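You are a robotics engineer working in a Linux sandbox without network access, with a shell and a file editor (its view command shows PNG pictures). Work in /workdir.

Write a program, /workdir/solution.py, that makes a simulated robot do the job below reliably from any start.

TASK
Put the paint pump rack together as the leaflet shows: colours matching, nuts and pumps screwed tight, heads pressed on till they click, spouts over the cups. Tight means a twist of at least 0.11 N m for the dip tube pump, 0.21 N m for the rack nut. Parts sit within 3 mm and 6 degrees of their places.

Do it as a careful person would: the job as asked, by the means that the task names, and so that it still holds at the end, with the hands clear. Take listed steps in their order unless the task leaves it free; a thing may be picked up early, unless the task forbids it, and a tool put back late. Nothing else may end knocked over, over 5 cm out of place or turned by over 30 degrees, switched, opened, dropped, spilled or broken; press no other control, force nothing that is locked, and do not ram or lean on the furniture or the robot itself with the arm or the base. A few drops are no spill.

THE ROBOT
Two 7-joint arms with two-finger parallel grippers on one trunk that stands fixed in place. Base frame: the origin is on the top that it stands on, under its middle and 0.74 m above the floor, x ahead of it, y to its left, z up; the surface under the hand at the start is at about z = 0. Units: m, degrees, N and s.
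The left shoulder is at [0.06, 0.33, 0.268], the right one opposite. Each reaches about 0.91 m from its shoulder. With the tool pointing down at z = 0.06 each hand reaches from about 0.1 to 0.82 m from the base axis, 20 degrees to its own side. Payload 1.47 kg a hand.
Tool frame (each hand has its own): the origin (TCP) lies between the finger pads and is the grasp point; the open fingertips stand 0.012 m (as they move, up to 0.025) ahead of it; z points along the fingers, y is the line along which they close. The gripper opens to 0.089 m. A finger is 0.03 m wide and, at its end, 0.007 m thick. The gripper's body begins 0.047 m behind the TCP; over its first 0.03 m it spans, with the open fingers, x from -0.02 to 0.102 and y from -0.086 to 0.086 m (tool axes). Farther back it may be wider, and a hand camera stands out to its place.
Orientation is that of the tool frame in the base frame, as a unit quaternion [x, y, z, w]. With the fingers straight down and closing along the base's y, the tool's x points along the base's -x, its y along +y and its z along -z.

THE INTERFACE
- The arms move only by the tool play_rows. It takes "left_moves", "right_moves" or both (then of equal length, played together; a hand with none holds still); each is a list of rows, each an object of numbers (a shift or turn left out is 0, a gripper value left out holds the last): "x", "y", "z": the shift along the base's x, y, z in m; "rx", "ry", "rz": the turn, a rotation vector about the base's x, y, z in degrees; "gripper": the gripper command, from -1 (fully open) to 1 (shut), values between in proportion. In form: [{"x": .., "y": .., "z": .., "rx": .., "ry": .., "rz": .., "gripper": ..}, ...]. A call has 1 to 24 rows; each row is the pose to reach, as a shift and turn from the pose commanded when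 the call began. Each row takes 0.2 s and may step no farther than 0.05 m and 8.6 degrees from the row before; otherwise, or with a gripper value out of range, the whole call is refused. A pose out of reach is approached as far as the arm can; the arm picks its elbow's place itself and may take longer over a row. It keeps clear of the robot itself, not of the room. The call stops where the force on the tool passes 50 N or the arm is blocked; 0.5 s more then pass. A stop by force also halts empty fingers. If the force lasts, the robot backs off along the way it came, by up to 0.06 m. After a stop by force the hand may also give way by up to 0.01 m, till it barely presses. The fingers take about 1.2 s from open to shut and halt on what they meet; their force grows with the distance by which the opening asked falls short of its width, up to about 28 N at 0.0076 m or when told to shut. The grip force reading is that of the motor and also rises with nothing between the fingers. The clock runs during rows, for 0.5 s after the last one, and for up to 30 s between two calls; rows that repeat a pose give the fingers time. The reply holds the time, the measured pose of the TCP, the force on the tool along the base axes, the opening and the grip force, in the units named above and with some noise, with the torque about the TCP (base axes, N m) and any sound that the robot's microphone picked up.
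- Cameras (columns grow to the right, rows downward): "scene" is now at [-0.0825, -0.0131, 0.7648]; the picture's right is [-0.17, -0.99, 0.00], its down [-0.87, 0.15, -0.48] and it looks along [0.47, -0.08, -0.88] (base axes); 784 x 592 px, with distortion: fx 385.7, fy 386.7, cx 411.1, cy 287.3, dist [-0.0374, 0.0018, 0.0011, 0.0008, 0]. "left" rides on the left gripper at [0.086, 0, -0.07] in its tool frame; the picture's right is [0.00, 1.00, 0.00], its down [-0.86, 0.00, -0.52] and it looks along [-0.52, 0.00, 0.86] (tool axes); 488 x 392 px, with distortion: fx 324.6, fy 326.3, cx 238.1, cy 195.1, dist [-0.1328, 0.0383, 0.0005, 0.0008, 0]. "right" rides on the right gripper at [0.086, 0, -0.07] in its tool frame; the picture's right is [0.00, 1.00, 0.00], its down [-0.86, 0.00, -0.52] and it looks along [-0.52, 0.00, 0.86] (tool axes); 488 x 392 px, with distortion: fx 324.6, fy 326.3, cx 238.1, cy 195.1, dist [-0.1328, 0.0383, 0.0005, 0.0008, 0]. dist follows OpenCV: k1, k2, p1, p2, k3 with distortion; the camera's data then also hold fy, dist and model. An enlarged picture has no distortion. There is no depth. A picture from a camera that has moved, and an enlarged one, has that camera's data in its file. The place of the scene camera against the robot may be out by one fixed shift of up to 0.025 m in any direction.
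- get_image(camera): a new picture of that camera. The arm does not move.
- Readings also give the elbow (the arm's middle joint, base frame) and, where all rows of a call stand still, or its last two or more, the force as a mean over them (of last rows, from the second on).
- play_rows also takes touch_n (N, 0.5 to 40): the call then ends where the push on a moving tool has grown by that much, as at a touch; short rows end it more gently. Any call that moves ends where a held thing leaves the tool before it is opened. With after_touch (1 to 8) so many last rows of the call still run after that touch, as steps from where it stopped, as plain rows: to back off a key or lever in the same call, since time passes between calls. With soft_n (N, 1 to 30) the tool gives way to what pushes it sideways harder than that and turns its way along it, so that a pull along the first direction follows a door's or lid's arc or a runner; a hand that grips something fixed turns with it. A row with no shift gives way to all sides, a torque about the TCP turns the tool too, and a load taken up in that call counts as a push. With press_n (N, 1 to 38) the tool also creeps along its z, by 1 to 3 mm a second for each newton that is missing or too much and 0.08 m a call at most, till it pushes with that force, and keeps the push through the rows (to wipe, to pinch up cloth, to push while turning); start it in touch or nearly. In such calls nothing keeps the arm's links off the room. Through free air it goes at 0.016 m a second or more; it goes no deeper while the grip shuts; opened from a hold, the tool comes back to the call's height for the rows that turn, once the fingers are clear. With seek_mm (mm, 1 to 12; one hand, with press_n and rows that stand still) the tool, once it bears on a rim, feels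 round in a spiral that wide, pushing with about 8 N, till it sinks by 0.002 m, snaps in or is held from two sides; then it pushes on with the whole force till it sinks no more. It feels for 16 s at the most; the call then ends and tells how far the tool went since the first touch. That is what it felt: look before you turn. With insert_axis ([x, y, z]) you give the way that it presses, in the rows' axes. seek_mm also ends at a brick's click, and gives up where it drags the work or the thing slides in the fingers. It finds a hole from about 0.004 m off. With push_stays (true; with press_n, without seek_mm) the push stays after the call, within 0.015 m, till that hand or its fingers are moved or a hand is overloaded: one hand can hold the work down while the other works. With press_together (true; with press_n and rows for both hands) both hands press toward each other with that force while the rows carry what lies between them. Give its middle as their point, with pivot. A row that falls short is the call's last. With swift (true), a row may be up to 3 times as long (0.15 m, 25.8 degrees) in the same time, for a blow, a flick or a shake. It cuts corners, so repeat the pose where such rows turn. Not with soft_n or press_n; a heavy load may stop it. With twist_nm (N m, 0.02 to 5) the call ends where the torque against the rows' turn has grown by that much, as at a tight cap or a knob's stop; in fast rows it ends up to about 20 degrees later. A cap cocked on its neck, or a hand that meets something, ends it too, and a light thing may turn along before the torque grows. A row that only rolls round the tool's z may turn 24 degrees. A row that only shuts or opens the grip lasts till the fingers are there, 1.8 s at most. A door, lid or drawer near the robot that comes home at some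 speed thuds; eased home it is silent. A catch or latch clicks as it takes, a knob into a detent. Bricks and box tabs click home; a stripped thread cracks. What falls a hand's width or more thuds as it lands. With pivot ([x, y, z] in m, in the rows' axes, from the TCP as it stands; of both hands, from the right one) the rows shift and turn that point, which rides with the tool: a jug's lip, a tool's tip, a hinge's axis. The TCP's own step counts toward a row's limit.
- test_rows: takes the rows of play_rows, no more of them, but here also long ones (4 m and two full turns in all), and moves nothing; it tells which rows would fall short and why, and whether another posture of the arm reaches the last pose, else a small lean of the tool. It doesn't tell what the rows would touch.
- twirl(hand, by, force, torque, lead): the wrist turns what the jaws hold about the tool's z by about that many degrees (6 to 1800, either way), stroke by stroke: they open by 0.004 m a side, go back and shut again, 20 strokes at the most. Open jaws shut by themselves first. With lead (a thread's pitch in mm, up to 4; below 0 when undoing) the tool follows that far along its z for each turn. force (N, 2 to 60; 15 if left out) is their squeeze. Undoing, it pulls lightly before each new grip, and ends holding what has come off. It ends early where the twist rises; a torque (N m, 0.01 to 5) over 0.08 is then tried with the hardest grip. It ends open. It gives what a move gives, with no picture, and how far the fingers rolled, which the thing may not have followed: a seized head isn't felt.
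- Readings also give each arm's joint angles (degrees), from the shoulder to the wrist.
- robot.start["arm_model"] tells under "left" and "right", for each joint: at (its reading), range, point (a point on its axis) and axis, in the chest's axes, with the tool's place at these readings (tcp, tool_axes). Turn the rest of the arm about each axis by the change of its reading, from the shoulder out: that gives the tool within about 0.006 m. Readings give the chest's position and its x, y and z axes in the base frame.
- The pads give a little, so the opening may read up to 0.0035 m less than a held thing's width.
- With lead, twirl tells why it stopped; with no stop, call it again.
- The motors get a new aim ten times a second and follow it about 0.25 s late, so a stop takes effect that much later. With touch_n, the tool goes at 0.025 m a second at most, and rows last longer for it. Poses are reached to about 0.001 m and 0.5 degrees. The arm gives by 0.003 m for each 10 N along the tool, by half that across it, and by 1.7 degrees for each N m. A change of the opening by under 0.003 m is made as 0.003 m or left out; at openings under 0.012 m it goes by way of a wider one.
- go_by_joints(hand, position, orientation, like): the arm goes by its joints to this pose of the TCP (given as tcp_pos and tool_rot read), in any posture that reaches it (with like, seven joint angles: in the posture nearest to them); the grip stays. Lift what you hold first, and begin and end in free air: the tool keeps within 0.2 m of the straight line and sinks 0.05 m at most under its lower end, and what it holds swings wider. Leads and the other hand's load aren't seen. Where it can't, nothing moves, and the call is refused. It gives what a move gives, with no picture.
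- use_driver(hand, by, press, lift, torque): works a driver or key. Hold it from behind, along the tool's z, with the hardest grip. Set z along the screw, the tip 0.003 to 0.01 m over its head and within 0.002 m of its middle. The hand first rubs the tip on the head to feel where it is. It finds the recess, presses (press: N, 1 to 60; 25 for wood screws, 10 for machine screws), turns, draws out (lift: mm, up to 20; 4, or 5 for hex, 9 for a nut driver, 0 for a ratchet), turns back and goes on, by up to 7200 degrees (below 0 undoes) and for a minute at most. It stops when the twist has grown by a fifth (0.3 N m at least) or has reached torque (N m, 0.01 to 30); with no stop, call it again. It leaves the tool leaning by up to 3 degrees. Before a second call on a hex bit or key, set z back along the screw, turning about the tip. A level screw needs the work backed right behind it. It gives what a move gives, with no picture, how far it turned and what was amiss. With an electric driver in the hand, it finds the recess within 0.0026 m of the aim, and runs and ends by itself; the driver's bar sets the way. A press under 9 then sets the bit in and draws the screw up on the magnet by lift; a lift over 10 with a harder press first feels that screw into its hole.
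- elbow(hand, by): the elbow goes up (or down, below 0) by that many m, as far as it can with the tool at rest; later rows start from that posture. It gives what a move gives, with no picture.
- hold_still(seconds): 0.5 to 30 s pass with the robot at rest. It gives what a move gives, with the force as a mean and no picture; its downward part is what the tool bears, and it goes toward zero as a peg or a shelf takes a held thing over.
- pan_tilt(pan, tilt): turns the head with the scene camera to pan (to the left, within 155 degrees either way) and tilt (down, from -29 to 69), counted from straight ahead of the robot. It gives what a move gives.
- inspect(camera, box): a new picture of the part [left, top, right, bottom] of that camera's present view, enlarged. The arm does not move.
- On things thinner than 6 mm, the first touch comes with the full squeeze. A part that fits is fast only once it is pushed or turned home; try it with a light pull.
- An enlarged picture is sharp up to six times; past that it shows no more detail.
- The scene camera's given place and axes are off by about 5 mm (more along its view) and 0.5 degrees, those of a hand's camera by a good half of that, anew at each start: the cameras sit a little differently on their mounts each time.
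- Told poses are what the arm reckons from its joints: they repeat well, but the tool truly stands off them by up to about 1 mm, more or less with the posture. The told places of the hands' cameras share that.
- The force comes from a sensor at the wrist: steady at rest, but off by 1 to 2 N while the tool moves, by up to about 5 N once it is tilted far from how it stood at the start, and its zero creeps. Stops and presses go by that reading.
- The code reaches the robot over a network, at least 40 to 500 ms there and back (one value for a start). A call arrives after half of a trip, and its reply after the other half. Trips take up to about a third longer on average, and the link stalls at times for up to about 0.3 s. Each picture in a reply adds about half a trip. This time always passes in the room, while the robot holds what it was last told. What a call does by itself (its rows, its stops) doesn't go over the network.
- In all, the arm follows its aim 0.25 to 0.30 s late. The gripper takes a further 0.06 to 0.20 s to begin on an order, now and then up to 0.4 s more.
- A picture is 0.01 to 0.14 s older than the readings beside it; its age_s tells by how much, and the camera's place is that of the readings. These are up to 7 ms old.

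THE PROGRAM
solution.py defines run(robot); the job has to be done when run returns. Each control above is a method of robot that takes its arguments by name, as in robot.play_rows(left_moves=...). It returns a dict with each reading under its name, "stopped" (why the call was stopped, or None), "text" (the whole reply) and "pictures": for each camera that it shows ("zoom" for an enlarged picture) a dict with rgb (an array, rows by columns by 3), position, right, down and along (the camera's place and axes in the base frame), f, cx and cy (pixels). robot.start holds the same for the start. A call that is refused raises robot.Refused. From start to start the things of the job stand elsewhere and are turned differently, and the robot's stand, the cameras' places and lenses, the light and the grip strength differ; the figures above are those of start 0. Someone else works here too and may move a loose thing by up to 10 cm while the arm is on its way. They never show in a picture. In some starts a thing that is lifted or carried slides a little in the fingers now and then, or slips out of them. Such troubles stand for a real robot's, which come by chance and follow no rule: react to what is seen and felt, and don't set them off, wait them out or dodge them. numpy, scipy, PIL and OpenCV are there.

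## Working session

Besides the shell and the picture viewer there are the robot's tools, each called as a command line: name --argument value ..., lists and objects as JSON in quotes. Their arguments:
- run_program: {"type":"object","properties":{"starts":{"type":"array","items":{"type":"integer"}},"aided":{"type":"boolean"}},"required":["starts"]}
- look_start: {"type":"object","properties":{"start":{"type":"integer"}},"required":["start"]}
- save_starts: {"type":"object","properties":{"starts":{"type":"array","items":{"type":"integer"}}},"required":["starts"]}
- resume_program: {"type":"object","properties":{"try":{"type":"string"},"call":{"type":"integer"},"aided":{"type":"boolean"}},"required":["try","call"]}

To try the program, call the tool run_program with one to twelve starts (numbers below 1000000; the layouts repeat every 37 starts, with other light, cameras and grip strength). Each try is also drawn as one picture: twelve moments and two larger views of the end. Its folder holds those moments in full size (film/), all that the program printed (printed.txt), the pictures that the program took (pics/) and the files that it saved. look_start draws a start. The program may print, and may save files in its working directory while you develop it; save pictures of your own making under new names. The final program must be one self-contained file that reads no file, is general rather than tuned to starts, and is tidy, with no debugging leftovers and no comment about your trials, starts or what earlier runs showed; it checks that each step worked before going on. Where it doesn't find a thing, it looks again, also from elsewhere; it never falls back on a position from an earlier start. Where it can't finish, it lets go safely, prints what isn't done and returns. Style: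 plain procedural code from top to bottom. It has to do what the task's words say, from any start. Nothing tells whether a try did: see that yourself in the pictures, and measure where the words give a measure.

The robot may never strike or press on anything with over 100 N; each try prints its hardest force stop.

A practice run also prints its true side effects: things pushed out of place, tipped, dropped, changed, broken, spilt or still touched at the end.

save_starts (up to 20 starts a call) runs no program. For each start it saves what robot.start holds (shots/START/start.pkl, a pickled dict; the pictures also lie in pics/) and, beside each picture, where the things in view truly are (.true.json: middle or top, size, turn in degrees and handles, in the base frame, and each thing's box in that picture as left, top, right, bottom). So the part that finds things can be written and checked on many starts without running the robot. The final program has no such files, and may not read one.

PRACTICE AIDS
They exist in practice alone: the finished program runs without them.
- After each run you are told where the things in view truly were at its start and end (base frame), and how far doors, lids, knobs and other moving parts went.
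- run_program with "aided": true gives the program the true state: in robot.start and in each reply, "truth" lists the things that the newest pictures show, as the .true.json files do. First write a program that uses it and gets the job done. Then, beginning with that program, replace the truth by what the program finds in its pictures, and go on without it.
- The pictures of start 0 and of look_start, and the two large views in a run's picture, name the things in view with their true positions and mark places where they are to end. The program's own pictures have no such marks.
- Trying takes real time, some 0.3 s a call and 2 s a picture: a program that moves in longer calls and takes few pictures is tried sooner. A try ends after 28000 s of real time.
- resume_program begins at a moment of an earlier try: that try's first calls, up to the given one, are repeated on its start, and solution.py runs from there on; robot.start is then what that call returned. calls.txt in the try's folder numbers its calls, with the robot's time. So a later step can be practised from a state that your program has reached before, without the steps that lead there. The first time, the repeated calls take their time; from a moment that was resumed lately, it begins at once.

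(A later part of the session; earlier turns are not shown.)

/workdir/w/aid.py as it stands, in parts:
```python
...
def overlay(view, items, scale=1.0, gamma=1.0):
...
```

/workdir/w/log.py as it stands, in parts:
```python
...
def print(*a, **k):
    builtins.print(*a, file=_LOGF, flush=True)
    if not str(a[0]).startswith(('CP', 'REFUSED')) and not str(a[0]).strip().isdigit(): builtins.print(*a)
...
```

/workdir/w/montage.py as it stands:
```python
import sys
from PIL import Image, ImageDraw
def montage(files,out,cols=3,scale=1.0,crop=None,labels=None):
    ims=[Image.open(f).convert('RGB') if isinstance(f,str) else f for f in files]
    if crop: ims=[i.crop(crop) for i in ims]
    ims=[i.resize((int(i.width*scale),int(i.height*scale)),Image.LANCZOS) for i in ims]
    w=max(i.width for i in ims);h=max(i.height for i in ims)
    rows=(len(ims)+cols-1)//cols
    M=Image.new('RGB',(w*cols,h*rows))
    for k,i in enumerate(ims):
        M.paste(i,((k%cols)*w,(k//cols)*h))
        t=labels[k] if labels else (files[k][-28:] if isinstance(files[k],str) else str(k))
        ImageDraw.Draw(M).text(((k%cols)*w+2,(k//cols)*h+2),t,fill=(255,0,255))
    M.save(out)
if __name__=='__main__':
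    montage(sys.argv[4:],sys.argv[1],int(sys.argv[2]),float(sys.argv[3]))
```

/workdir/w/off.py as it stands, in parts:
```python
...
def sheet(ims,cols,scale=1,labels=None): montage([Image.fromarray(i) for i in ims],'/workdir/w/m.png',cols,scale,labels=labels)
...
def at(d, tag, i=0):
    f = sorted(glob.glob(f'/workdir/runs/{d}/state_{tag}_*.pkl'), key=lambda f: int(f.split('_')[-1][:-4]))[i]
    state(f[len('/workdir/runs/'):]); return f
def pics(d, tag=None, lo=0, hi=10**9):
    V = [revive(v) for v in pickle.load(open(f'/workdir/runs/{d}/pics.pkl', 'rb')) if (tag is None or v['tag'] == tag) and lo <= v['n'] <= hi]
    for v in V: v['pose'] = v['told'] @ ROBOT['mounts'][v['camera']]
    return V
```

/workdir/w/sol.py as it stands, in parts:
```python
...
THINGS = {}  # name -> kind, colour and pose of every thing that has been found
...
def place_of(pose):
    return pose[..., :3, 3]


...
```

run_program --starts '[530,546,548,549,552,553,554,533,542,539]'

```text
start 530: the program ran to its end; ended at 1640 s after 871 calls; force stops 0; side effects: none; picture: runs/048_start530/film.png
truly, at the start (base frame, m): pump rack base middle [0.397, 0.266, 0.066], turned -93.0 degrees; drip cup middle [0.38, 0.634, 0.02], turned -173.0 degrees; square bottle middle [0.525, 0.62, 0.061], turned 109.0 degrees; drip cup middle [0.416, 0.725, 0.02], turned 123.0 degrees; square bottle middle [0.411, 0.523, 0.061], turned 32.0 degrees; drip cup middle [0.19, 0.211, 0.02], turned 77.0 degrees; neck plate middle [0.264, 0.25, 0.004], turned -90.0 degrees; dip tube pump middle [0.494, -0.142, 0.019], turned -58.0 degrees; pump head middle [0.266, -0.212, 0.014], turned -60.0 degrees; dip tube pump middle [0.342, 0.073, 0.019], turned -168.0 degrees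; pump head middle [0.218, -0.026, 0.014], turned 9.0 degrees; dip tube pump middle [0.151, -0.067, 0.015], turned -108.0 degrees; pump head middle [0.314, -0.065, 0.014], turned -90.0 degrees; rack nut middle [0.266, 0.632, 0.01], turned 105.0 degrees; rack nut middle [0.185, 0.136, 0.01], turned -63.0 degrees; drying stand middle [0.413, -0.05, 0.054], turned -93.0 degrees
truly, at the end (base frame, m): pump rack base middle [0.397, 0.266, 0.066], turned -93.0 degrees; square bottle middle [0.427, 0.35, 0.078], turned 177.0 degrees; drip cup middle [0.363, 0.268, 0.037], turned 123.0 degrees; square bottle middle [0.422, 0.266, 0.078], turned 87.0 degrees; drip cup middle [0.358, 0.183, 0.037], turned -106.0 degrees; square bottle middle [0.416, 0.18, 0.078], turned -2.0 degrees; drip cup middle [0.369, 0.353, 0.037], turned 12.0 degrees; neck plate middle [0.422, 0.266, 0.118], turned 86.0 degrees; dip tube pump middle [0.427, 0.35, 0.102], turned -104.0 degrees; pump head middle [0.404, 0.352, 0.174], turned -93.0 degrees; dip tube pump middle [0.422, 0.266, 0.102], turned -47.0 degrees; pump head middle [0.399, 0.269, 0.174], turned -98.0 degrees; dip tube pump middle [0.416, 0.18, 0.102], turned 152.0 degrees; pump head middle [0.393, 0.182, 0.173], turned -94.0 degrees; rack nut middle [0.43, 0.415, 0.132], turned 175.0 degrees; rack nut middle [0.412, 0.115, 0.132], turned -167.0 degrees
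The rack is put together.

start 546: the program ran to its end; ended at 2224 s after 959 calls; force stops 0; side effects: none; picture: runs/048_start546/film.png
truly, at the start (base frame, m): pump rack base middle [0.376, 0.115, 0.066], turned -94.0 degrees; square bottle middle [0.538, 0.492, 0.061], turned 120.0 degrees; drip cup middle [0.074, 0.158, 0.02], turned -148.0 degrees; square bottle middle [0.413, 0.371, 0.061], turned -18.0 degrees; drip cup middle [0.419, 0.626, 0.02], turned -96.0 degrees; square bottle middle [0.3, 0.548, 0.061], turned -159.0 degrees; drip cup middle [0.224, 0.374, 0.02], turned 41.0 degrees; neck plate middle [0.239, 0.147, 0.004], turned -94.0 degrees; dip tube pump middle [0.383, -0.348, 0.019], turned 161.0 degrees; pump head middle [0.282, -0.282, 0.014], turned 102.0 degrees; dip tube pump middle [0.349, -0.105, 0.015], turned -47.0 degrees; pump head middle [0.607, -0.187, 0.014], turned 43.0 degrees; dip tube pump middle [0.251, -0.07, 0.015], turned 65.0 degrees; pump head middle [0.197, -0.188, 0.014], turned 31.0 degrees; rack nut middle [0.312, 0.341, 0.01], turned -85.0 degrees; rack nut middle [0.565, -0.088, 0.01], turned 156.0 degrees
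truly, at the end (base frame, m): pump rack base middle [0.374, 0.116, 0.066], turned -93.0 degrees; square bottle middle [0.402, 0.199, 0.078], turned -1.0 degrees; drip cup middle [0.074, 0.158, 0.02], turned -148.0 degrees; square bottle middle [0.397, 0.114, 0.078], turned -93.0 degrees; drip cup middle [0.419, 0.626, 0.02], turned -96.0 degrees; square bottle middle [0.393, 0.029, 0.078], turned 87.0 degrees; drip cup middle [0.224, 0.374, 0.02], turned 41.0 degrees; neck plate middle [0.399, 0.114, 0.118], turned -93.0 degrees; dip tube pump middle [0.402, 0.199, 0.102], turned -12.0 degrees; pump head middle [0.282, -0.282, 0.014], turned 102.0 degrees; dip tube pump middle [0.347, -0.108, 0.015], turned -47.0 degrees; pump head middle [0.607, -0.187, 0.014], turned 43.0 degrees; dip tube pump middle [0.205, 0.01, 0.019], turned 0.0 degrees; pump head middle [0.197, -0.188, 0.014], turned 31.0 degrees; rack nut middle [0.406, 0.264, 0.132], turned 44.0 degrees; rack nut middle [0.39, -0.035, 0.132], turned -50.0 degrees
red pump: the tube of the red pump does not go in
yellow pump: the yellow pump does not follow the fingers
yellow pump: the yellow pump does not follow the fingers
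yellow pump: the yellow pump does not follow the fingers
yellow pump: the yellow pump does not follow the fingers
yellow pump: the yellow pump does not follow the fingers
yellow pump: the yellow pump does not follow the fingers
yellow pump: the yellow pump does not follow the fingers
yellow pump: the yellow pump does not follow the fingers
yellow pump: the yellow pump does not follow the fingers
yellow pump: the yellow pump does not follow the fingers
Not done: yellow pump, blue pump, cup 1, cup 2, cup 3, red head, yellow head, blue head.

start 548: the program ran to its end; ended at 2003 s after 895 calls; force stops 0; side effects: none; picture: runs/048_start548/film.png
truly, at the start (base frame, m): pump rack base middle [0.409, -0.007, 0.066], turned -88.0 degrees; square bottle middle [0.387, 0.335, 0.061], turned -171.0 degrees; drip cup middle [0.546, 0.415, 0.02], turned 75.0 degrees; square bottle middle [0.195, 0.25, 0.061], turned -180.0 degrees; drip cup middle [0.301, 0.224, 0.02], turned 141.0 degrees; square bottle middle [0.265, 0.429, 0.061], turned -21.0 degrees; drip cup middle [0.176, 0.168, 0.02], turned 33.0 degrees; neck plate middle [0.271, -0.011, 0.004], turned -88.0 degrees; dip tube pump middle [0.531, -0.37, 0.019], turned -48.0 degrees; pump head middle [0.26, -0.33, 0.014], turned -8.0 degrees; dip tube pump middle [0.318, -0.232, 0.019], turned -137.0 degrees; pump head middle [0.133, -0.16, 0.014], turned -143.0 degrees; dip tube pump middle [0.346, -0.317, 0.015], turned -97.0 degrees; pump head middle [0.541, -0.443, 0.014], turned -2.0 degrees; rack nut middle [0.2, 0.061, 0.01], turned 160.0 degrees; rack nut middle [0.206, -0.076, 0.01], turned 113.0 degrees
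truly, at the end (base frame, m): pump rack base middle [0.409, -0.007, 0.066], turned -88.0 degrees; square bottle middle [0.43, 0.079, 0.078], turned 94.0 degrees; drip cup middle [0.372, 0.077, 0.037], turned 42.0 degrees; square bottle middle [0.433, -0.007, 0.078], turned -178.0 degrees; drip cup middle [0.378, -0.094, 0.037], turned 129.0 degrees; square bottle middle [0.436, -0.092, 0.078], turned -177.0 degrees; drip cup middle [0.375, -0.009, 0.037], turned 140.0 degrees; neck plate middle [0.433, -0.006, 0.118], turned -88.0 degrees; dip tube pump middle [0.43, 0.079, 0.102], turned 132.0 degrees; pump head middle [0.407, 0.078, 0.173], turned -88.0 degrees; dip tube pump middle [0.433, -0.007, 0.102], turned -125.0 degrees; pump head middle [0.41, -0.008, 0.173], turned -88.0 degrees; dip tube pump middle [0.436, -0.092, 0.102], turned 109.0 degrees; pump head middle [0.413, -0.092, 0.174], turned -88.0 degrees; rack nut middle [0.438, -0.156, 0.132], turned -143.0 degrees; rack nut middle [0.427, 0.144, 0.132], turned -53.0 degrees
red pump: the red pump is not between the fingers as it should be
The rack is put together.

start 549: the program ran to its end; ended at 1753 s after 845 calls; force stops 0; side effects: none; picture: runs/048_start549/film.png
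truly, at the start (base frame, m): pump rack base middle [0.405, 0.047, 0.066], turned -88.0 degrees; square bottle middle [0.432, 0.501, 0.061], turned -83.0 degrees; drip cup middle [0.345, 0.294, 0.02], turned 147.0 degrees; square bottle middle [0.277, 0.388, 0.061], turned 158.0 degrees; drip cup middle [0.22, 0.468, 0.02], turned 166.0 degrees; square bottle middle [0.071, 0.216, 0.061], turned -65.0 degrees; drip cup middle [0.164, 0.243, 0.02], turned -129.0 degrees; neck plate middle [0.262, 0.101, 0.004], turned -95.0 degrees; dip tube pump middle [0.402, -0.396, 0.019], turned 4.0 degrees; pump head middle [0.151, -0.062, 0.014], turned -20.0 degrees; dip tube pump middle [0.232, -0.335, 0.015], turned -58.0 degrees; pump head middle [0.063, -0.136, 0.014], turned 11.0 degrees; dip tube pump middle [0.256, 0.076, 0.027], turned 57.0 degrees; pump head middle [0.216, -0.189, 0.014], turned 77.0 degrees; rack nut middle [0.43, 0.299, 0.01], turned 74.0 degrees; rack nut middle [0.225, -0.127, 0.01], turned 37.0 degrees
truly, at the end (base frame, m): pump rack base middle [0.404, 0.048, 0.066], turned -87.0 degrees; square bottle middle [0.424, 0.133, 0.078], turned -176.0 degrees; drip cup middle [0.371, 0.046, 0.037], turned -30.0 degrees; square bottle middle [0.428, 0.049, 0.078], turned 93.0 degrees; drip cup middle [0.367, 0.131, 0.037], turned -42.0 degrees; square bottle middle [0.432, -0.036, 0.078], turned -87.0 degrees; drip cup middle [0.374, -0.039, 0.037], turned 158.0 degrees; neck plate middle [0.429, 0.049, 0.118], turned -88.0 degrees; dip tube pump middle [0.424, 0.133, 0.102], turned -174.0 degrees; pump head middle [0.401, 0.132, 0.173], turned -87.0 degrees; dip tube pump middle [0.428, 0.049, 0.102], turned -152.0 degrees; pump head middle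 [0.405, 0.048, 0.174], turned -87.0 degrees; dip tube pump middle [0.432, -0.036, 0.102], turned 7.0 degrees; pump head middle [0.41, -0.037, 0.174], turned -87.0 degrees; rack nut middle [0.435, -0.101, 0.132], turned -179.0 degrees; rack nut middle [0.422, 0.199, 0.132], turned -110.0 degrees
yellow head: the yellow head is not between the fingers as it should be
The rack is put together.

start 552: the program ran to its end; ended at 1963 s after 956 calls; force stops 0; side effects: none; picture: runs/048_start552/film.png
truly, at the start (base frame, m): pump rack base middle [0.393, 0.152, 0.066], turned -93.0 degrees; square bottle middle [0.42, 0.628, 0.061], turned 24.0 degrees; drip cup middle [0.143, 0.264, 0.02], turned -2.0 degrees; square bottle middle [0.179, 0.499, 0.061], turned 84.0 degrees; drip cup middle [0.276, 0.543, 0.02], turned 20.0 degrees; square bottle middle [0.369, 0.451, 0.061], turned 139.0 degrees; drip cup middle [0.171, 0.079, 0.02], turned 88.0 degrees; neck plate middle [0.264, 0.15, 0.004], turned -90.0 degrees; dip tube pump middle [0.121, -0.065, 0.019], turned -118.0 degrees; pump head middle [0.314, -0.283, 0.014], turned -86.0 degrees; dip tube pump middle [0.268, -0.207, 0.015], turned -7.0 degrees; pump head middle [0.128, -0.149, 0.014], turned 177.0 degrees; dip tube pump middle [0.52, -0.166, 0.015], turned 74.0 degrees; pump head middle [0.228, -0.111, 0.014], turned 73.0 degrees; rack nut middle [0.533, 0.577, 0.01], turned -12.0 degrees; rack nut middle [0.124, 0.145, 0.01], turned -111.0 degrees
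truly, at the end (base frame, m): pump rack base middle [0.391, 0.152, 0.066], turned -92.0 degrees; square bottle middle [0.419, 0.235, 0.078], turned -92.0 degrees; drip cup middle [0.354, 0.068, 0.037], turned -139.0 degrees; square bottle middle [0.416, 0.15, 0.078], turned -92.0 degrees; drip cup middle [0.357, 0.153, 0.037], turned 152.0 degrees; square bottle middle [0.411, 0.065, 0.078], turned 88.0 degrees; drip cup middle [0.361, 0.238, 0.037], turned -170.0 degrees; neck plate middle [0.415, 0.15, 0.118], turned -93.0 degrees; dip tube pump middle [0.419, 0.235, 0.102], turned 64.0 degrees; pump head middle [0.396, 0.236, 0.174], turned -92.0 degrees; dip tube pump middle [0.416, 0.15, 0.102], turned -37.0 degrees; pump head middle [0.392, 0.151, 0.173], turned -93.0 degrees; dip tube pump middle [0.411, 0.065, 0.102], turned -177.0 degrees; pump head middle [0.388, 0.066, 0.173], turned -93.0 degrees; rack nut middle [0.421, 0.3, 0.132], turned 81.0 degrees; rack nut middle [0.409, 0.001, 0.132], turned 39.0 degrees
nut 1: the right arm was stopped: stopped (right hand): the held thing left the tool; the commanded pose is now the measured one
nut 1: the nut 1 is not between the fingers as it should be
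The rack is put together.

start 553: the program ran to its end; ended at 1646 s after 858 calls; force stops 0; side effects: none; picture: runs/048_start553/film.png
truly, at the start (base frame, m): pump rack base middle [0.39, 0.15, 0.066], turned -90.0 degrees; square bottle middle [0.312, 0.624, 0.061], turned -148.0 degrees; drip cup middle [0.253, 0.545, 0.02], turned -164.0 degrees; square bottle middle [0.392, 0.454, 0.061], turned 99.0 degrees; drip cup middle [0.107, 0.247, 0.02], turned -105.0 degrees; square bottle middle [0.506, 0.407, 0.061], turned -104.0 degrees; drip cup middle [0.174, 0.224, 0.02], turned 119.0 degrees; neck plate middle [0.146, -0.022, 0.004], turned -100.0 degrees; dip tube pump middle [0.211, -0.159, 0.019], turned 57.0 degrees; pump head middle [0.525, -0.305, 0.014], turned -45.0 degrees; dip tube pump middle [0.319, -0.089, 0.019], turned 180.0 degrees; pump head middle [0.275, -0.251, 0.014], turned -13.0 degrees; dip tube pump middle [0.341, -0.23, 0.019], turned 153.0 degrees; pump head middle [0.356, -0.339, 0.014], turned -41.0 degrees; rack nut middle [0.201, 0.284, 0.01], turned 179.0 degrees; rack nut middle [0.253, 0.031, 0.01], turned -70.0 degrees
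truly, at the end (base frame, m): pump rack base middle [0.389, 0.15, 0.066], turned -90.0 degrees; square bottle middle [0.412, 0.236, 0.078], turned 90.0 degrees; drip cup middle [0.355, 0.065, 0.037], turned -29.0 degrees; square bottle middle [0.412, 0.151, 0.078], turned 1.0 degrees; drip cup middle [0.355, 0.15, 0.037], turned 150.0 degrees; square bottle middle [0.413, 0.066, 0.078], turned -179.0 degrees; drip cup middle [0.354, 0.235, 0.037], turned -76.0 degrees; neck plate middle [0.412, 0.15, 0.118], turned -90.0 degrees; dip tube pump middle [0.412, 0.236, 0.102], turned -132.0 degrees; pump head middle [0.389, 0.236, 0.174], turned -90.0 degrees; dip tube pump middle [0.412, 0.151, 0.102], turned 51.0 degrees; pump head middle [0.389, 0.151, 0.174], turned -90.0 degrees; dip tube pump middle [0.413, 0.066, 0.102], turned -83.0 degrees; pump head middle [0.39, 0.066, 0.173], turned -90.0 degrees; rack nut middle [0.412, 0.3, 0.132], turned 1.0 degrees; rack nut middle [0.413, 0.0, 0.132], turned 101.0 degrees
The rack is put together.

start 554: the program ran to its end; ended at 1535 s after 786 calls; force stops 0; side effects: none; picture: runs/048_start554/film.png
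truly, at the start (base frame, m): pump rack base middle [0.401, 0.075, 0.066], turned -83.0 degrees; square bottle middle [0.297, 0.552, 0.061], turned 23.0 degrees; drip cup middle [0.128, 0.229, 0.02], turned 170.0 degrees; square bottle middle [0.343, 0.395, 0.061], turned -101.0 degrees; drip cup middle [0.153, 0.114, 0.02], turned 77.0 degrees; square bottle middle [0.604, 0.33, 0.061], turned -53.0 degrees; drip cup middle [0.511, 0.403, 0.02], turned -62.0 degrees; neck plate middle [0.266, 0.064, 0.004], turned -93.0 degrees; dip tube pump middle [0.231, -0.179, 0.019], turned -152.0 degrees; pump head middle [0.62, -0.25, 0.014], turned 73.0 degrees; dip tube pump middle [0.113, -0.204, 0.015], turned 89.0 degrees; pump head middle [0.147, 0.016, 0.014], turned -98.0 degrees; dip tube pump middle [0.344, -0.338, 0.015], turned 64.0 degrees; pump head middle [0.183, -0.276, 0.014], turned -143.0 degrees; rack nut middle [0.304, 0.306, 0.01], turned -15.0 degrees; rack nut middle [0.28, -0.316, 0.01], turned -140.0 degrees
truly, at the end (base frame, m): pump rack base middle [0.397, 0.075, 0.066], turned -82.0 degrees; square bottle middle [0.409, 0.162, 0.078], turned -82.0 degrees; drip cup middle [0.375, -0.013, 0.037], turned 103.0 degrees; square bottle middle [0.421, 0.078, 0.078], turned -171.0 degrees; drip cup middle [0.364, 0.07, 0.037], turned -19.0 degrees; square bottle middle [0.433, -0.006, 0.078], turned -81.0 degrees; drip cup middle [0.352, 0.154, 0.037], turned -115.0 degrees; neck plate middle [0.421, 0.078, 0.118], turned -82.0 degrees; dip tube pump middle [0.409, 0.162, 0.102], turned -141.0 degrees; pump head middle [0.386, 0.159, 0.173], turned -82.0 degrees; dip tube pump middle [0.421, 0.078, 0.102], turned 158.0 degrees; pump head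 middle [0.398, 0.075, 0.174], turned -82.0 degrees; dip tube pump middle [0.433, -0.006, 0.102], turned 111.0 degrees; pump head middle [0.41, -0.009, 0.174], turned -82.0 degrees; rack nut middle [0.442, -0.07, 0.132], turned 67.0 degrees; rack nut middle [0.4, 0.227, 0.132], turned 37.0 degrees
The rack is put together.

start 533: the program ran to its end; ended at 1633 s after 849 calls; force stops 0; side effects: none; picture: runs/048_start533/film.png
truly, at the start (base frame, m): pump rack base middle [0.414, -0.113, 0.066], turned -94.0 degrees; square bottle middle [0.247, 0.239, 0.061], turned 26.0 degrees; drip cup middle [0.469, 0.123, 0.02], turned -2.0 degrees; square bottle middle [0.52, 0.206, 0.061], turned -137.0 degrees; drip cup middle [0.195, -0.172, 0.02], turned -131.0 degrees; square bottle middle [0.27, 0.07, 0.061], turned 93.0 degrees; drip cup middle [0.168, 0.126, 0.02], turned -135.0 degrees; neck plate middle [0.27, -0.163, 0.004], turned -90.0 degrees; dip tube pump middle [0.111, -0.197, 0.015], turned -40.0 degrees; pump head middle [0.2, -0.45, 0.014], turned 153.0 degrees; dip tube pump middle [0.542, -0.369, 0.015], turned 159.0 degrees; pump head middle [0.343, -0.391, 0.014], turned 19.0 degrees; dip tube pump middle [0.446, -0.557, 0.015], turned -71.0 degrees; pump head middle [0.343, -0.588, 0.014], turned 56.0 degrees; rack nut middle [0.162, 0.001, 0.01], turned -82.0 degrees; rack nut middle [0.122, -0.1, 0.01], turned -91.0 degrees
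truly, at the end (base frame, m): pump rack base middle [0.413, -0.113, 0.066], turned -94.0 degrees; square bottle middle [0.443, -0.03, 0.078], turned -2.0 degrees; drip cup middle [0.385, -0.027, 0.037], turned 84.0 degrees; square bottle middle [0.437, -0.114, 0.078], turned -94.0 degrees; drip cup middle [0.374, -0.196, 0.037], turned 120.0 degrees; square bottle middle [0.431, -0.199, 0.078], turned 86.0 degrees; drip cup middle [0.38, -0.111, 0.037], turned -155.0 degrees; neck plate middle [0.437, -0.115, 0.118], turned -94.0 degrees; dip tube pump middle [0.443, -0.03, 0.102], turned -55.0 degrees; pump head middle [0.42, -0.028, 0.173], turned -94.0 degrees; dip tube pump middle [0.437, -0.114, 0.102], turned 128.0 degrees; pump head middle [0.414, -0.113, 0.174], turned -94.0 degrees; dip tube pump middle [0.431, -0.199, 0.102], turned 43.0 degrees; pump head middle [0.408, -0.198, 0.174], turned -93.0 degrees; rack nut middle [0.447, 0.035, 0.132], turned 51.0 degrees; rack nut middle [0.428, -0.264, 0.132], turned -33.0 degrees
The rack is put together.

start 542: the program ran to its end; ended at 1660 s after 823 calls; force stops 0; side effects: none; picture: runs/048_start542/film.png
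truly, at the start (base frame, m): pump rack base middle [0.418, -0.009, 0.066], turned -95.0 degrees; square bottle middle [0.063, 0.123, 0.061], turned 117.0 degrees; drip cup middle [0.142, 0.149, 0.02], turned 22.0 degrees; square bottle middle [0.58, 0.315, 0.061], turned -75.0 degrees; drip cup middle [0.11, -0.01, 0.02], turned 95.0 degrees; square bottle middle [0.225, 0.279, 0.061], turned 69.0 degrees; drip cup middle [0.139, 0.063, 0.02], turned 12.0 degrees; neck plate middle [0.267, -0.052, 0.004], turned -96.0 degrees; dip tube pump middle [0.247, -0.418, 0.019], turned 76.0 degrees; pump head middle [0.057, -0.144, 0.014], turned -41.0 degrees; dip tube pump middle [0.398, -0.322, 0.019], turned 22.0 degrees; pump head middle [0.229, -0.343, 0.014], turned 152.0 degrees; dip tube pump middle [0.225, -0.079, 0.027], turned 179.0 degrees; pump head middle [0.143, -0.137, 0.014], turned -148.0 degrees; rack nut middle [0.377, 0.286, 0.01], turned -133.0 degrees; rack nut middle [0.436, -0.534, 0.01], turned 38.0 degrees
truly, at the end (base frame, m): pump rack base middle [0.419, -0.011, 0.066], turned -94.0 degrees; square bottle middle [0.449, 0.072, 0.078], turned -3.0 degrees; drip cup middle [0.392, 0.076, 0.037], turned 124.0 degrees; square bottle middle [0.444, -0.012, 0.078], turned 177.0 degrees; drip cup middle [0.379, -0.093, 0.037], turned -85.0 degrees; square bottle middle [0.437, -0.097, 0.078], turned -4.0 degrees; drip cup middle [0.385, -0.008, 0.037], turned 113.0 degrees; neck plate middle [0.444, -0.013, 0.118], turned -94.0 degrees; dip tube pump middle [0.449, 0.072, 0.102], turned -140.0 degrees; pump head middle [0.426, 0.073, 0.174], turned -94.0 degrees; dip tube pump middle [0.444, -0.012, 0.102], turned 172.0 degrees; pump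 head middle [0.421, -0.011, 0.174], turned -94.0 degrees; dip tube pump middle [0.437, -0.097, 0.102], turned -139.0 degrees; pump head middle [0.414, -0.096, 0.174], turned -94.0 degrees; rack nut middle [0.433, -0.162, 0.132], turned 8.0 degrees; rack nut middle [0.454, 0.137, 0.132], turned -133.0 degrees
The rack is put together.

start 539: the program ran to its end; ended at 4784 s after 2383 calls; force stops 0; side effects: none; picture: runs/048_start539/film.png
truly, at the start (base frame, m): pump rack base middle [0.396, 0.256, 0.066], turned 90.0 degrees; square bottle middle [0.176, 0.622, 0.061], turned 17.0 degrees; drip cup middle [0.406, 0.507, 0.02], turned 6.0 degrees; square bottle middle [0.168, 0.429, 0.061], turned 43.0 degrees; drip cup middle [0.339, 0.713, 0.02], turned 64.0 degrees; square bottle middle [0.523, 0.571, 0.061], turned -110.0 degrees; drip cup middle [0.294, 0.512, 0.02], turned 6.0 degrees; neck plate middle [0.265, 0.264, 0.004], turned -88.0 degrees; dip tube pump middle [0.161, 0.032, 0.019], turned 12.0 degrees; pump head middle [0.218, -0.16, 0.014], turned -87.0 degrees; dip tube pump middle [0.216, -0.052, 0.015], turned -142.0 degrees; pump head middle [0.352, -0.111, 0.014], turned 152.0 degrees; dip tube pump middle [0.559, -0.015, 0.019], turned -169.0 degrees; pump head middle [0.434, -0.225, 0.014], turned -81.0 degrees; rack nut middle [0.061, 0.496, 0.01], turned -95.0 degrees; rack nut middle [0.18, 0.193, 0.01], turned 100.0 degrees
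truly, at the end (base frame, m): pump rack base middle [0.397, 0.256, 0.066], turned 89.0 degrees; square bottle middle [0.372, 0.171, 0.078], turned 0.0 degrees; drip cup middle [0.432, 0.341, 0.037], turned -9.0 degrees; square bottle middle [0.372, 0.257, 0.078], turned 89.0 degrees; drip cup middle [0.43, 0.171, 0.037], turned 3.0 degrees; square bottle middle [0.373, 0.342, 0.078], turned -90.0 degrees; drip cup middle [0.431, 0.256, 0.037], turned -24.0 degrees; neck plate middle [0.373, 0.257, 0.118], turned -90.0 degrees; dip tube pump middle [0.372, 0.171, 0.102], turned -16.0 degrees; pump head middle [0.395, 0.171, 0.173], turned 89.0 degrees; dip tube pump middle [0.372, 0.257, 0.102], turned -81.0 degrees; pump head middle [0.395, 0.257, 0.173], turned 89.0 degrees; dip tube pump middle [0.373, 0.342, 0.102], turned 42.0 degrees; pump head middle [0.397, 0.342, 0.173], turned 90.0 degrees; rack nut middle [0.374, 0.407, 0.132], turned 21.0 degrees; rack nut middle [0.371, 0.107, 0.132], turned -156.0 degrees
nut 2: the nut 2 could not be picked up
nut 2: the nut 2 could not be picked up
nut 2: the nut 2 could not be picked up
nut 2: the nut 2 is not between the fingers as it should be
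nut 2: the fingers do not get round the nut 2
red head: the red head is not between the fingers as it should be
The rack is put together.
```

```bash
cd /workdir/w; ./brief.sh 048 546 | head -120
```

```text
== 546
red_pump@309  801 hold 0.47 ([-0.2, -4.8, -1.2], [-2.5, 0.8, -0.2]) w 0.0373
red_pump@309 red pump: the tube of the red pump does not go in
recover@344  819 hold 0.74 ([0.3, 1.3, -0.8], [2.9, -0.3, -0.0]) w 0.0373
yellow_pump@420  973 plan yellow pump None
yellow_pump@420  973 plan yellow pump relay z 0.019 tilt 90 None
yellow_pump@420  973 plan yellow pump relay z 0.037 tilt 90 None
yellow_pump@420  973 plan yellow pump relay z 0.017 tilt 81 None
yellow_pump@420  973 plan yellow pump relay z 0.035 tilt 81 None
yellow_pump@420  973 plan blue pump relay z 0.019 tilt 90 ('right', 3.6, 0.014, 0.038, 'lean', 105)
yellow_pump@420  998 recheck yellow pump True ([-4.2, -4.7, -0.1], [2.6, -2.0, 1.3])
yellow_pump@420  998 plan yellow pump None
yellow_pump@420  998 plan yellow pump relay z 0.019 tilt 90 None
yellow_pump@420  998 plan yellow pump relay z 0.037 tilt 90 None
yellow_pump@420  998 plan yellow pump relay z 0.018 tilt 83 None
yellow_pump@420  998 plan yellow pump relay z 0.036 tilt 83 None
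yellow_pump@420  998 plan blue pump relay z 0.019 tilt 90 ('right', 3.7, 0.014, 0.038, 'lean', 105)
yellow_pump@420  1045 plan yellow pump None
yellow_pump@420  1045 plan yellow pump relay z 0.019 tilt 90 None
yellow_pump@420  1045 plan yellow pump relay z 0.037 tilt 90 None
yellow_pump@420  1045 plan yellow pump relay z 0.018 tilt 84 None
yellow_pump@420  1045 plan yellow pump relay z 0.036 tilt 84 None
yellow_pump@420  1045 drag yellow pump ('left', array([-0.072, -0.035, 0. ]))
yellow_pump@420  1066 match yellow pump 2 0.65 ([0.353, -0.084, 0.016], 81)
yellow_pump@420  1066 recheck yellow pump True ([7.1, 5.3, -0.2], [-2.7, 3.1, 16.5])
yellow_pump@420  1066 plan yellow pump None
yellow_pump@420  1066 plan yellow pump relay z 0.019 tilt 90 None
yellow_pump@420  1066 plan yellow pump relay z 0.037 tilt 90 None
yellow_pump@420  1066 plan yellow pump relay z 0.017 tilt 81 None
yellow_pump@420  1066 plan yellow pump relay z 0.035 tilt 81 None
yellow_pump@420  1066 drag yellow pump ('left', array([-0.068, -0.042, 0. ]))
yellow_pump@420  1082 recheck yellow pump True ([-1.9, -4.9, 0.4], [-1.1, 0.4, 0.3])
yellow_pump@420  1099 find yellow pump
yellow_pump@420  1126 match yellow pump 4 0.71 ([0.353, -0.085, 0.019], 81)
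yellow_pump@420  1160 match yellow pump 3 0.69 ([0.353, -0.085, 0.017], 81)
yellow_pump@420  1160 found yellow pump [ 0.353 -0.085 0.017] [0.26 0.95 0.16]
yellow_pump@420 yellow pump: the yellow pump does not follow the fingers
yellow_pump@504  1167 plan yellow pump None
yellow_pump@504  1167 plan yellow pump relay z 0.019 tilt 90 None
yellow_pump@504  1167 plan yellow pump relay z 0.037 tilt 90 None
yellow_pump@504  1167 plan yellow pump relay z 0.017 tilt 81 None
yellow_pump@504  1167 plan yellow pump relay z 0.035 tilt 81 None
yellow_pump@504  1167 drag yellow pump ('right', array([-0.063, -0.049, 0. ]))
yellow_pump@504  1206 find yellow pump
yellow_pump@504  1239 match yellow pump 4 0.72 ([0.353, -0.084, 0.019], 80)
yellow_pump@504  1273 match yellow pump 3 0.73 ([0.353, -0.085, 0.017], 81)
yellow_pump@504  1273 found yellow pump [ 0.353 -0.085 0.017] [0.25 0.95 0.16]
yellow_pump@504 yellow pump: the yellow pump does not follow the fingers
yellow_pump@552  1280 plan yellow pump None
yellow_pump@552  1280 plan yellow pump relay z 0.019 tilt 90 None
yellow_pump@552  1280 plan yellow pump relay z 0.037 tilt 90 None
yellow_pump@552  1280 plan yellow pump relay z 0.017 tilt 81 None
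yellow_pump@552  1280 plan yellow pump relay z 0.035 tilt 81 None
yellow_pump@552  1280 drag yellow pump ('left', array([-0.068, -0.042, 0. ]))
yellow_pump@552  1294 recheck yellow pump True ([4.2, -0.6, 1.0], [-0.0, -4.7, 0.3])
yellow_pump@552  1310 find yellow pump
yellow_pump@552  1336 match yellow pump 4 0.70 ([0.353, -0.085, 0.019], 80)
yellow_pump@552  1370 match yellow pump 3 0.70 ([0.353, -0.085, 0.017], 81)
yellow_pump@552  1370 found yellow pump [ 0.353 -0.085 0.017] [0.25 0.95 0.16]
yellow_pump@552 yellow pump: the yellow pump does not follow the fingers
yellow_pump@593  1377 plan yellow pump None
yellow_pump@593  1377 plan yellow pump relay z 0.019 tilt 90 None
yellow_pump@593  1377 plan yellow pump relay z 0.037 tilt 90 None
yellow_pump@593  1377 plan yellow pump relay z 0.017 tilt 81 None
yellow_pump@593  1377 plan yellow pump relay z 0.035 tilt 81 None
yellow_pump@593  1377 drag yellow pump ('right', array([-0.066, -0.045, 0. ]))
yellow_pump@593  1416 find yellow pump
yellow_pump@593  1450 match yellow pump 4 0.71 ([0.353, -0.085, 0.019], 81)
yellow_pump@593  1486 match yellow pump 3 0.72 ([0.353, -0.085, 0.017], 81)
yellow_pump@593  1486 found yellow pump [ 0.353 -0.085 0.017] [0.25 0.96 0.16]
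yellow_pump@593 yellow pump: the yellow pump does not follow the fingers
yellow_pump@641  1493 plan yellow pump None
yellow_pump@641  1493 plan yellow pump relay z 0.019 tilt 90 None
yellow_pump@641  1493 plan yellow pump relay z 0.037 tilt 90 None
yellow_pump@641  1493 plan yellow pump relay z 0.017 tilt 81 None
yellow_pump@641  1493 plan yellow pump relay z 0.035 tilt 81 None
yellow_pump@641  1493 drag yellow pump ('left', array([-0.067, -0.043, 0. ]))
yellow_pump@641  1523 find yellow pump
yellow_pump@641  1549 match yellow pump 4 0.72 ([0.352, -0.086, 0.019], 81)
yellow_pump@641  1580 match yellow pump 3 0.72 ([0.352, -0.086, 0.017], 81)
yellow_pump@641  1580 found yellow pump [ 0.352 -0.086 0.017] [0.24 0.96 0.16]
yellow_pump@641 yellow pump: the yellow pump does not follow the fingers
yellow_pump@682  1587 plan yellow pump None
yellow_pump@682  1587 plan yellow pump relay z 0.019 tilt 90 None
yellow_pump@682  1587 plan yellow pump relay z 0.037 tilt 90 None
yellow_pump@682  1587 plan yellow pump relay z 0.017 tilt 81 None
yellow_pump@682  1587 plan yellow pump relay z 0.035 tilt 81 None
yellow_pump@682  1587 drag yellow pump ('right', array([-0.066, -0.045, 0. ]))
yellow_pump@682  1626 find yellow pump
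yellow_pump@682  1658 match yellow pump 4 0.71 ([0.352, -0.087, 0.019], 81)
yellow_pump@682  1693 match yellow pump 3 0.73 ([0.352, -0.087, 0.016], 81)
yellow_pump@682  1693 found yellow pump [ 0.352 -0.087 0.016] [0.24 0.96 0.16]
yellow_pump@682 yellow pump: the yellow pump does not follow the fingers
yellow_pump@729  1700 plan yellow pump None
yellow_pump@729  1700 plan yellow pump relay z 0.019 tilt 90 None
yellow_pump@729  1700 plan yellow pump relay z 0.037 tilt 90 None
yellow_pump@729  1700 plan yellow pump relay z 0.017 tilt 81 None
yellow_pump@729  1700 plan yellow pump relay z 0.035 tilt 81 None
yellow_pump@729  1700 drag yellow pump ('left', array([-0.076, -0.025, 0. ]))
yellow_pump@729  1730 find yellow pump
yellow_pump@729  1759 match yellow pump 4 0.70 ([0.352, -0.087, 0.018], 81)
yellow_pump@729  1792 match yellow pump 3 0.73 ([0.352, -0.087, 0.016], 81)
yellow_pump@729  1792 found yellow pump [ 0.352 -0.087 0.016] [0.25 0.96 0.16]
yellow_pump@729 yellow pump: the yellow pump does not follow the fingers
yellow_pump@772  1799 plan yellow pump None
yellow_pump@772  1799 plan yellow pump relay z 0.019 tilt 90 None
yellow_pump@772  1799 plan yellow pump relay z 0.037 tilt 90 None
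yellow_pump@772  1799 plan yellow pump relay z 0.017 tilt 81 None
yellow_pump@772  1799 plan yellow pump relay z 0.035 tilt 81 None
yellow_pump@772  1799 drag yellow pump ('right', array([-0.069, -0.04 , 0. ]))
yellow_pump@772  1819 recheck yellow pump True ([6.1, -1.1, 0.6], [0.1, 0.8, 1.1])
yellow_pump@772  1819 plan yellow pump None
yellow_pump@772  1819 plan yellow pump relay z 0.019 tilt 90 None
yellow_pump@772  1819 plan yellow pump relay z 0.037 tilt 90 None
yellow_pump@772  1819 plan yellow pump relay z 0.017 tilt 81 None
yellow_pump@772  1819 plan yellow pump relay z 0.035 tilt 81 None
yellow_pump@772  1819 drag yellow pump ('right', array([-0.07 , -0.039, 0. ]))
yellow_pump@772  1847 find yellow pump
yellow_pump@772  1878 match yellow pump 4 0.71 ([0.351, -0.087, 0.018], 81)
yellow_pump@772  1915 match yellow pump 3 0.72 ([0.352, -0.087, 0.016], 81)Exception ignored on flushing sys.stdout:
BrokenPipeError: [Errno 32] Broken pipe
```

View /workdir/runs/048_start546/film.png

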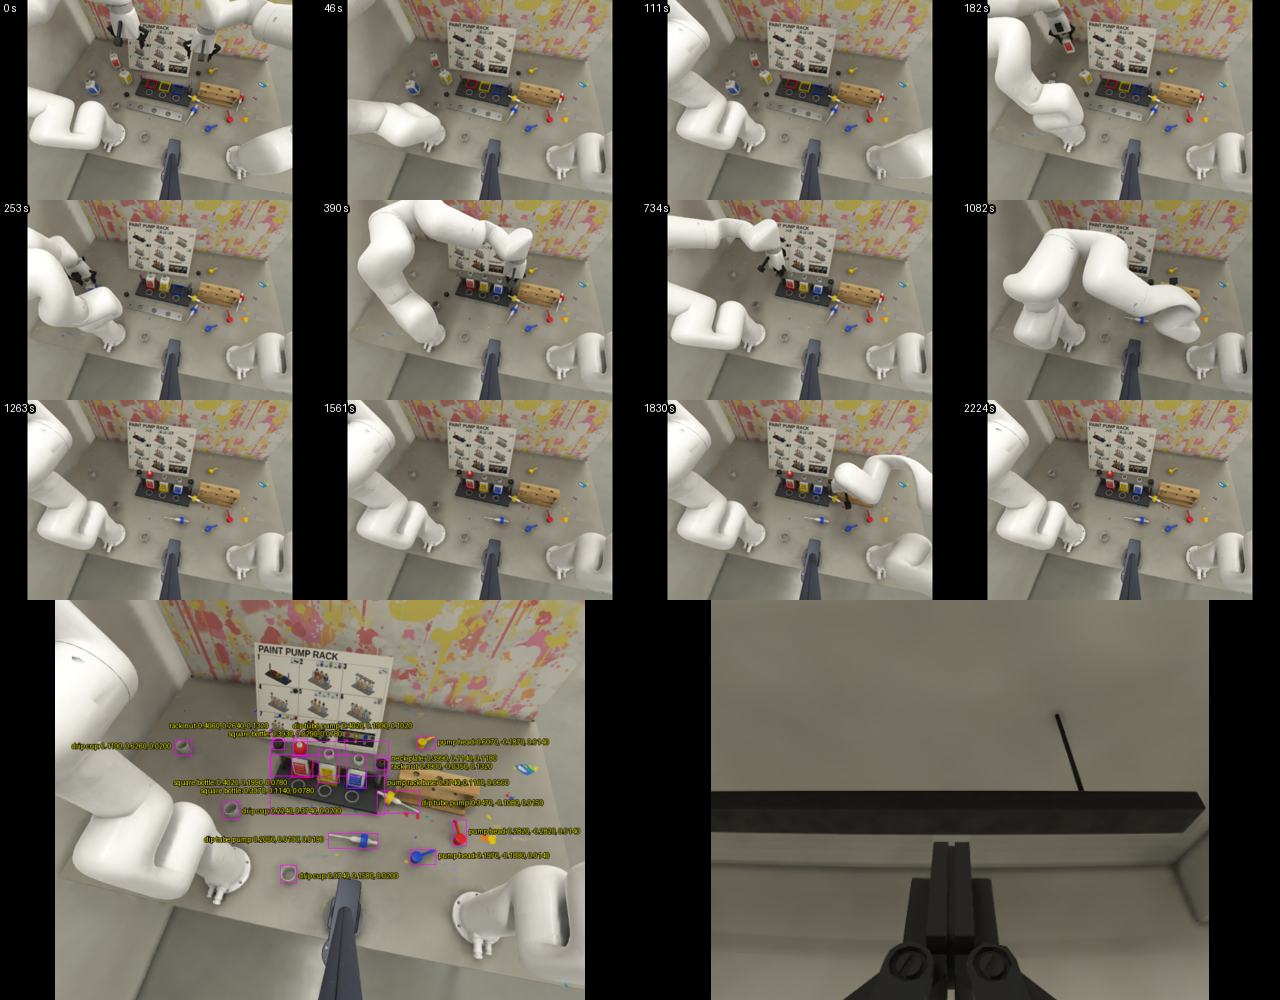

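```bash
cd /workdir/w; cat off.py; cat r3.py; ls ../runs/048_start546 | head -50; sed -n 455,510p ../runs/048_start546/calls.txt | cut -c1-260
```

```text
import sys,pickle,os; sys.path.insert(0,'/workdir/w')
exec(open('/workdir/w/sol.py').read()); exec(open('/workdir/w/aid.py').read())
from PIL import Image
from montage import montage
def offline(s=0):
    class R: start=pickle.load(open(f'/workdir/shots/{s}/start.pkl','rb'))
    THINGS.clear();HELD.clear();wake(R)
import glob
def survey_data(d):
    TR,start=pickle.load(open(d+'/truth.pkl','rb'))
    class R: pass
    R.start=start;THINGS.clear();HELD.clear();wake(R)
    return TR,[revive(v) for v in pickle.load(open(d+'/pics.pkl','rb'))]
def sheet(ims,cols,scale=1,labels=None): montage([Image.fromarray(i) for i in ims],'/workdir/w/m.png',cols,scale,labels=labels)
def found(d):
    TR,_=survey_data(d);V,T,M=pickle.load(open(d+'/found.pkl','rb'));THINGS.update(T);ROBOT['mounts'].update(M)
    return TR,[revive(v) for v in V]
def crops(V,P,items,size=.09,px=150,limit=8):
    out=[]
    for v in V:
        uv=project(v,np.array([P]))[0];H,W=v['rgb'].shape[:2]
        if not(0<uv[0]<W and 0<uv[1]<H) or (P-place_of(v['pose']))@v['pose'][:3,2]<0: continue
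        s=px/(size*v['f']/np.linalg.norm(P-place_of(v['pose'])));I=overlay(v,items,s)
        out.append(cv2.getRectSubPix(I,(px,px),tuple(map(float,(uv+.5)*s-.5))))
    return (out+[np.zeros((px,px,3),np.uint8)]*limit)[:limit]
def load(d, state='survey'):
    d = '/workdir/runs/' + d
    t, h, r, c = pickle.load(open(f'{d}/state_{state}.pkl', 'rb')); THINGS.clear(); HELD.clear(); THINGS.update(t); HELD.update(h); ROBOT.update(r)
    V = [revive(v) for v in pickle.load(open(d + '/pics.pkl', 'rb'))]
    for v in V: v['pose'] = v['told'] @ ROBOT['mounts'][v['camera']]
    return V
def mounts(): return {c: rel(m, np.eye(4)) for c, m in ROBOT['mounts'].items()}
def residuals(thing, pose, views, reach=0.0015):
    rows, _ = looks(thing); out = []
    for k, v in enumerate(views):
        p, n, sh = outline(rows, (place_of(v['pose']) - place_of(pose)) @ pose[:3, :3]); P, N = carried(pose, p), rotated(pose, n)
        sh &= in_sight(v, P, project(v, P))
        if sh.sum() < 6: continue
        off, st, px = find_edges(v, P[sh], N[sh], rows[sh, 15:18], reach)
        out += [(k, i, o, s, *nn) for i, o, s, nn in zip(np.flatnonzero(sh), off, st, n[sh]) if s > 0.08]
    return np.array(out), rows
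def state(path):
    t, h, r, c = pickle.load(open('/workdir/runs/' + path, 'rb')); THINGS.clear(); HELD.clear(); THINGS.update(t); HELD.update(h); ROBOT.update(r)
def topmap(extra=(), name='/workdir/w/m.png', s=800):
    I = np.full((int(0.9 * s), int(1.5 * s), 3), 255, np.uint8); y0 = place_of(THINGS['rack']['pose'])[1]
    def draw(b, col):
        for x, y, z, r in b[np.argsort(b[:, 2])]: cv2.circle(I, (int((0.75 + y0 - y) * s), int((0.8 - x) * s)), max(int(r * s), 1), col, -1 if col != (0, 200, 0) else 1)
    for so in robot_solids(): draw(balls_in(so, 0.02), (200, 200, 200))
    for n, t in THINGS.items(): draw(balls_at(t['pose'], thing_balls(t['kind'])), {'red': (0, 0, 255), 'blue': (255, 0, 0), 'yellow': (0, 200, 230)}.get(t['colour'], {'stand': (100, 160, 200), 'plate': (150, 150, 150), 'leaflet': (220, 220, 180)}.get(t['kind'], (60, 60, 60))))
    for b in extra: draw(b, (0, 200, 0))
    cv2.imwrite(name, I); return I
def at(d, tag, i=0):
    f = sorted(glob.glob(f'/workdir/runs/{d}/state_{tag}_*.pkl'), key=lambda f: int(f.split('_')[-1][:-4]))[i]
    state(f[len('/workdir/runs/'):]); return f
def pics(d, tag=None, lo=0, hi=10**9):
    V = [revive(v) for v in pickle.load(open(f'/workdir/runs/{d}/pics.pkl', 'rb')) if (tag is None or v['tag'] == tag) and lo <= v['n'] <= hi]
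    for v in V: v['pose'] = v['told'] @ ROBOT['mounts'][v['camera']]
    return V
def run(robot):
    import os, glob
    s = int(os.getcwd().split('start')[-1])
    d, call, last = RESUME[s]
    path = glob.glob('/workdir/runs/%s/state_*_%d.pkl' % (d, call))[0]
    restore(robot, path[len('/workdir/runs/'):]); ROBOT['reading'] = robot.start; ROBOT['failures'] = []
    load_backdrop(BACK.get(d, d))
    STEPS[:] = STEPS[:STEPS.index(last) + 1]
    global PATIENCE; PATIENCE = ROBOT['reading']['time'] + 700
    try:
        assemble()
        for hand in HANDS: stow(hand)
        print('missing', missing())
    finally: checkpoint('end'); save()
BACK = {'042_start3012': '041_start3012'}
RESUME = {432: ('043_start432', 355, 'blue bottle'), 3012: ('042_start3012', 1037, 'yellow head')}
calls.txt
film
film.png
log.txt
pics
pics.pkl
printed.txt
solution.py
state_blue_bottle_149.pkl
state_end_954.pkl
state_nut_1_215.pkl
state_nut_2_264.pkl
state_plate_182.pkl
state_recover_344.pkl
state_recover_503.pkl
state_recover_551.pkl
state_recover_592.pkl
state_recover_640.pkl
state_recover_681.pkl
state_recover_728.pkl
state_recover_771.pkl
state_recover_821.pkl
state_recover_863.pkl
state_red_bottle_78.pkl
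state_red_pump_309.pkl
state_red_pump_358.pkl
state_survey_78.pkl
state_yellow_bottle_116.pkl
state_yellow_pump_420.pkl
state_yellow_pump_504.pkl
state_yellow_pump_552.pkl
state_yellow_pump_593.pkl
state_yellow_pump_641.pkl
state_yellow_pump_682.pkl
state_yellow_pump_729.pkl
state_yellow_pump_772.pkl
state_yellow_pump_822.pkl
state_yellow_pump_864.pkl
455 1045.2 s inspect
456 1057.2 s go_by_joints
457 1058.8 s go_by_joints
458 1060.5 s go_by_joints
459 1063.0 s go_by_joints
460 1064.7 s go_by_joints
461 1066.3 s go_by_joints
462 1066.5 s get_image
463 1066.7 s inspect
464 1081.8 s go_by_joints
465 1081.9 s get_image
466 1082.2 s inspect
467 1084.1 s play_rows
468 1090.0 s play_rows
469 1092.3 s play_rows
470 1094.4 s play_rows
471 1097.3 s play_rows
472 1099.0 s play_rows
473 1101.0 s go_by_joints
474 1101.1 s get_image
475 1103.2 s go_by_joints
476 1103.4 s get_image
477 1105.7 s go_by_joints
478 1108.1 s go_by_joints
479 1111.0 s go_by_joints
480 1113.6 s go_by_joints
481 1113.7 s get_image
482 1116.8 s go_by_joints
483 1119.4 s go_by_joints
484 1122.1 s go_by_joints
485 1123.8 s go_by_joints
486 1125.7 s go_by_joints
487 1125.8 s get_image
488 1133.0 s go_by_joints
489 1134.7 s go_by_joints
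490 1136.3 s go_by_joints
491 1139.2 s go_by_joints
492 1141.7 s go_by_joints
493 1143.5 s go_by_joints
494 1143.7 s get_image
495 1146.8 s go_by_joints
496 1148.7 s go_by_joints
497 1151.1 s go_by_joints
498 1153.3 s go_by_joints
499 1156.2 s go_by_joints
500 1156.3 s get_image
501 1158.9 s go_by_joints
502 1160.5 s go_by_joints
503 1160.7 s get_image
504 1167.3 s play_rows
505 1180.6 s go_by_joints
506 1183.3 s go_by_joints
507 1186.5 s go_by_joints
508 1188.7 s go_by_joints
509 1188.9 s get_image
510 1189.1 s inspect
```

```bash
cd /workdir/w; cat > q1.py <<'EOF'
from off import *
at('048_start546','yellow_pump',1)
V=pics('048_start546','yellow pump',474,503)
items=[(THINGS[n],THINGS[n]['pose']) for n in ('yellow pump','stand','rack')]
sheet([overlay(v,items,1.3) for v in V[:6]],3)
for n in ('yellow pump','stand','rack'): print(n,place_of(THINGS[n]['pose']),THINGS[n]['pose'][:3,0],THINGS[n]['pose'][:3,2])
EOF
timeout 300 python3 q1.py; grep -n "play_rows" ../runs/048_start546/log.txt | sed -n 1,40p | cut -c1-220
```

```text
yellow pump [ 0.3531 -0.0848  0.0168] [-0.7492  0.0942  0.6557] [0.2572 0.9535 0.1569]
stand [ 0.3893 -0.202   0.    ] [-0.9982  0.0593 -0.    ] [-0. -0.  1.]
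rack [0.3962 0.114  0.    ] [ 0.9988 -0.0484 -0.    ] [ 0. -0.  1.]
```

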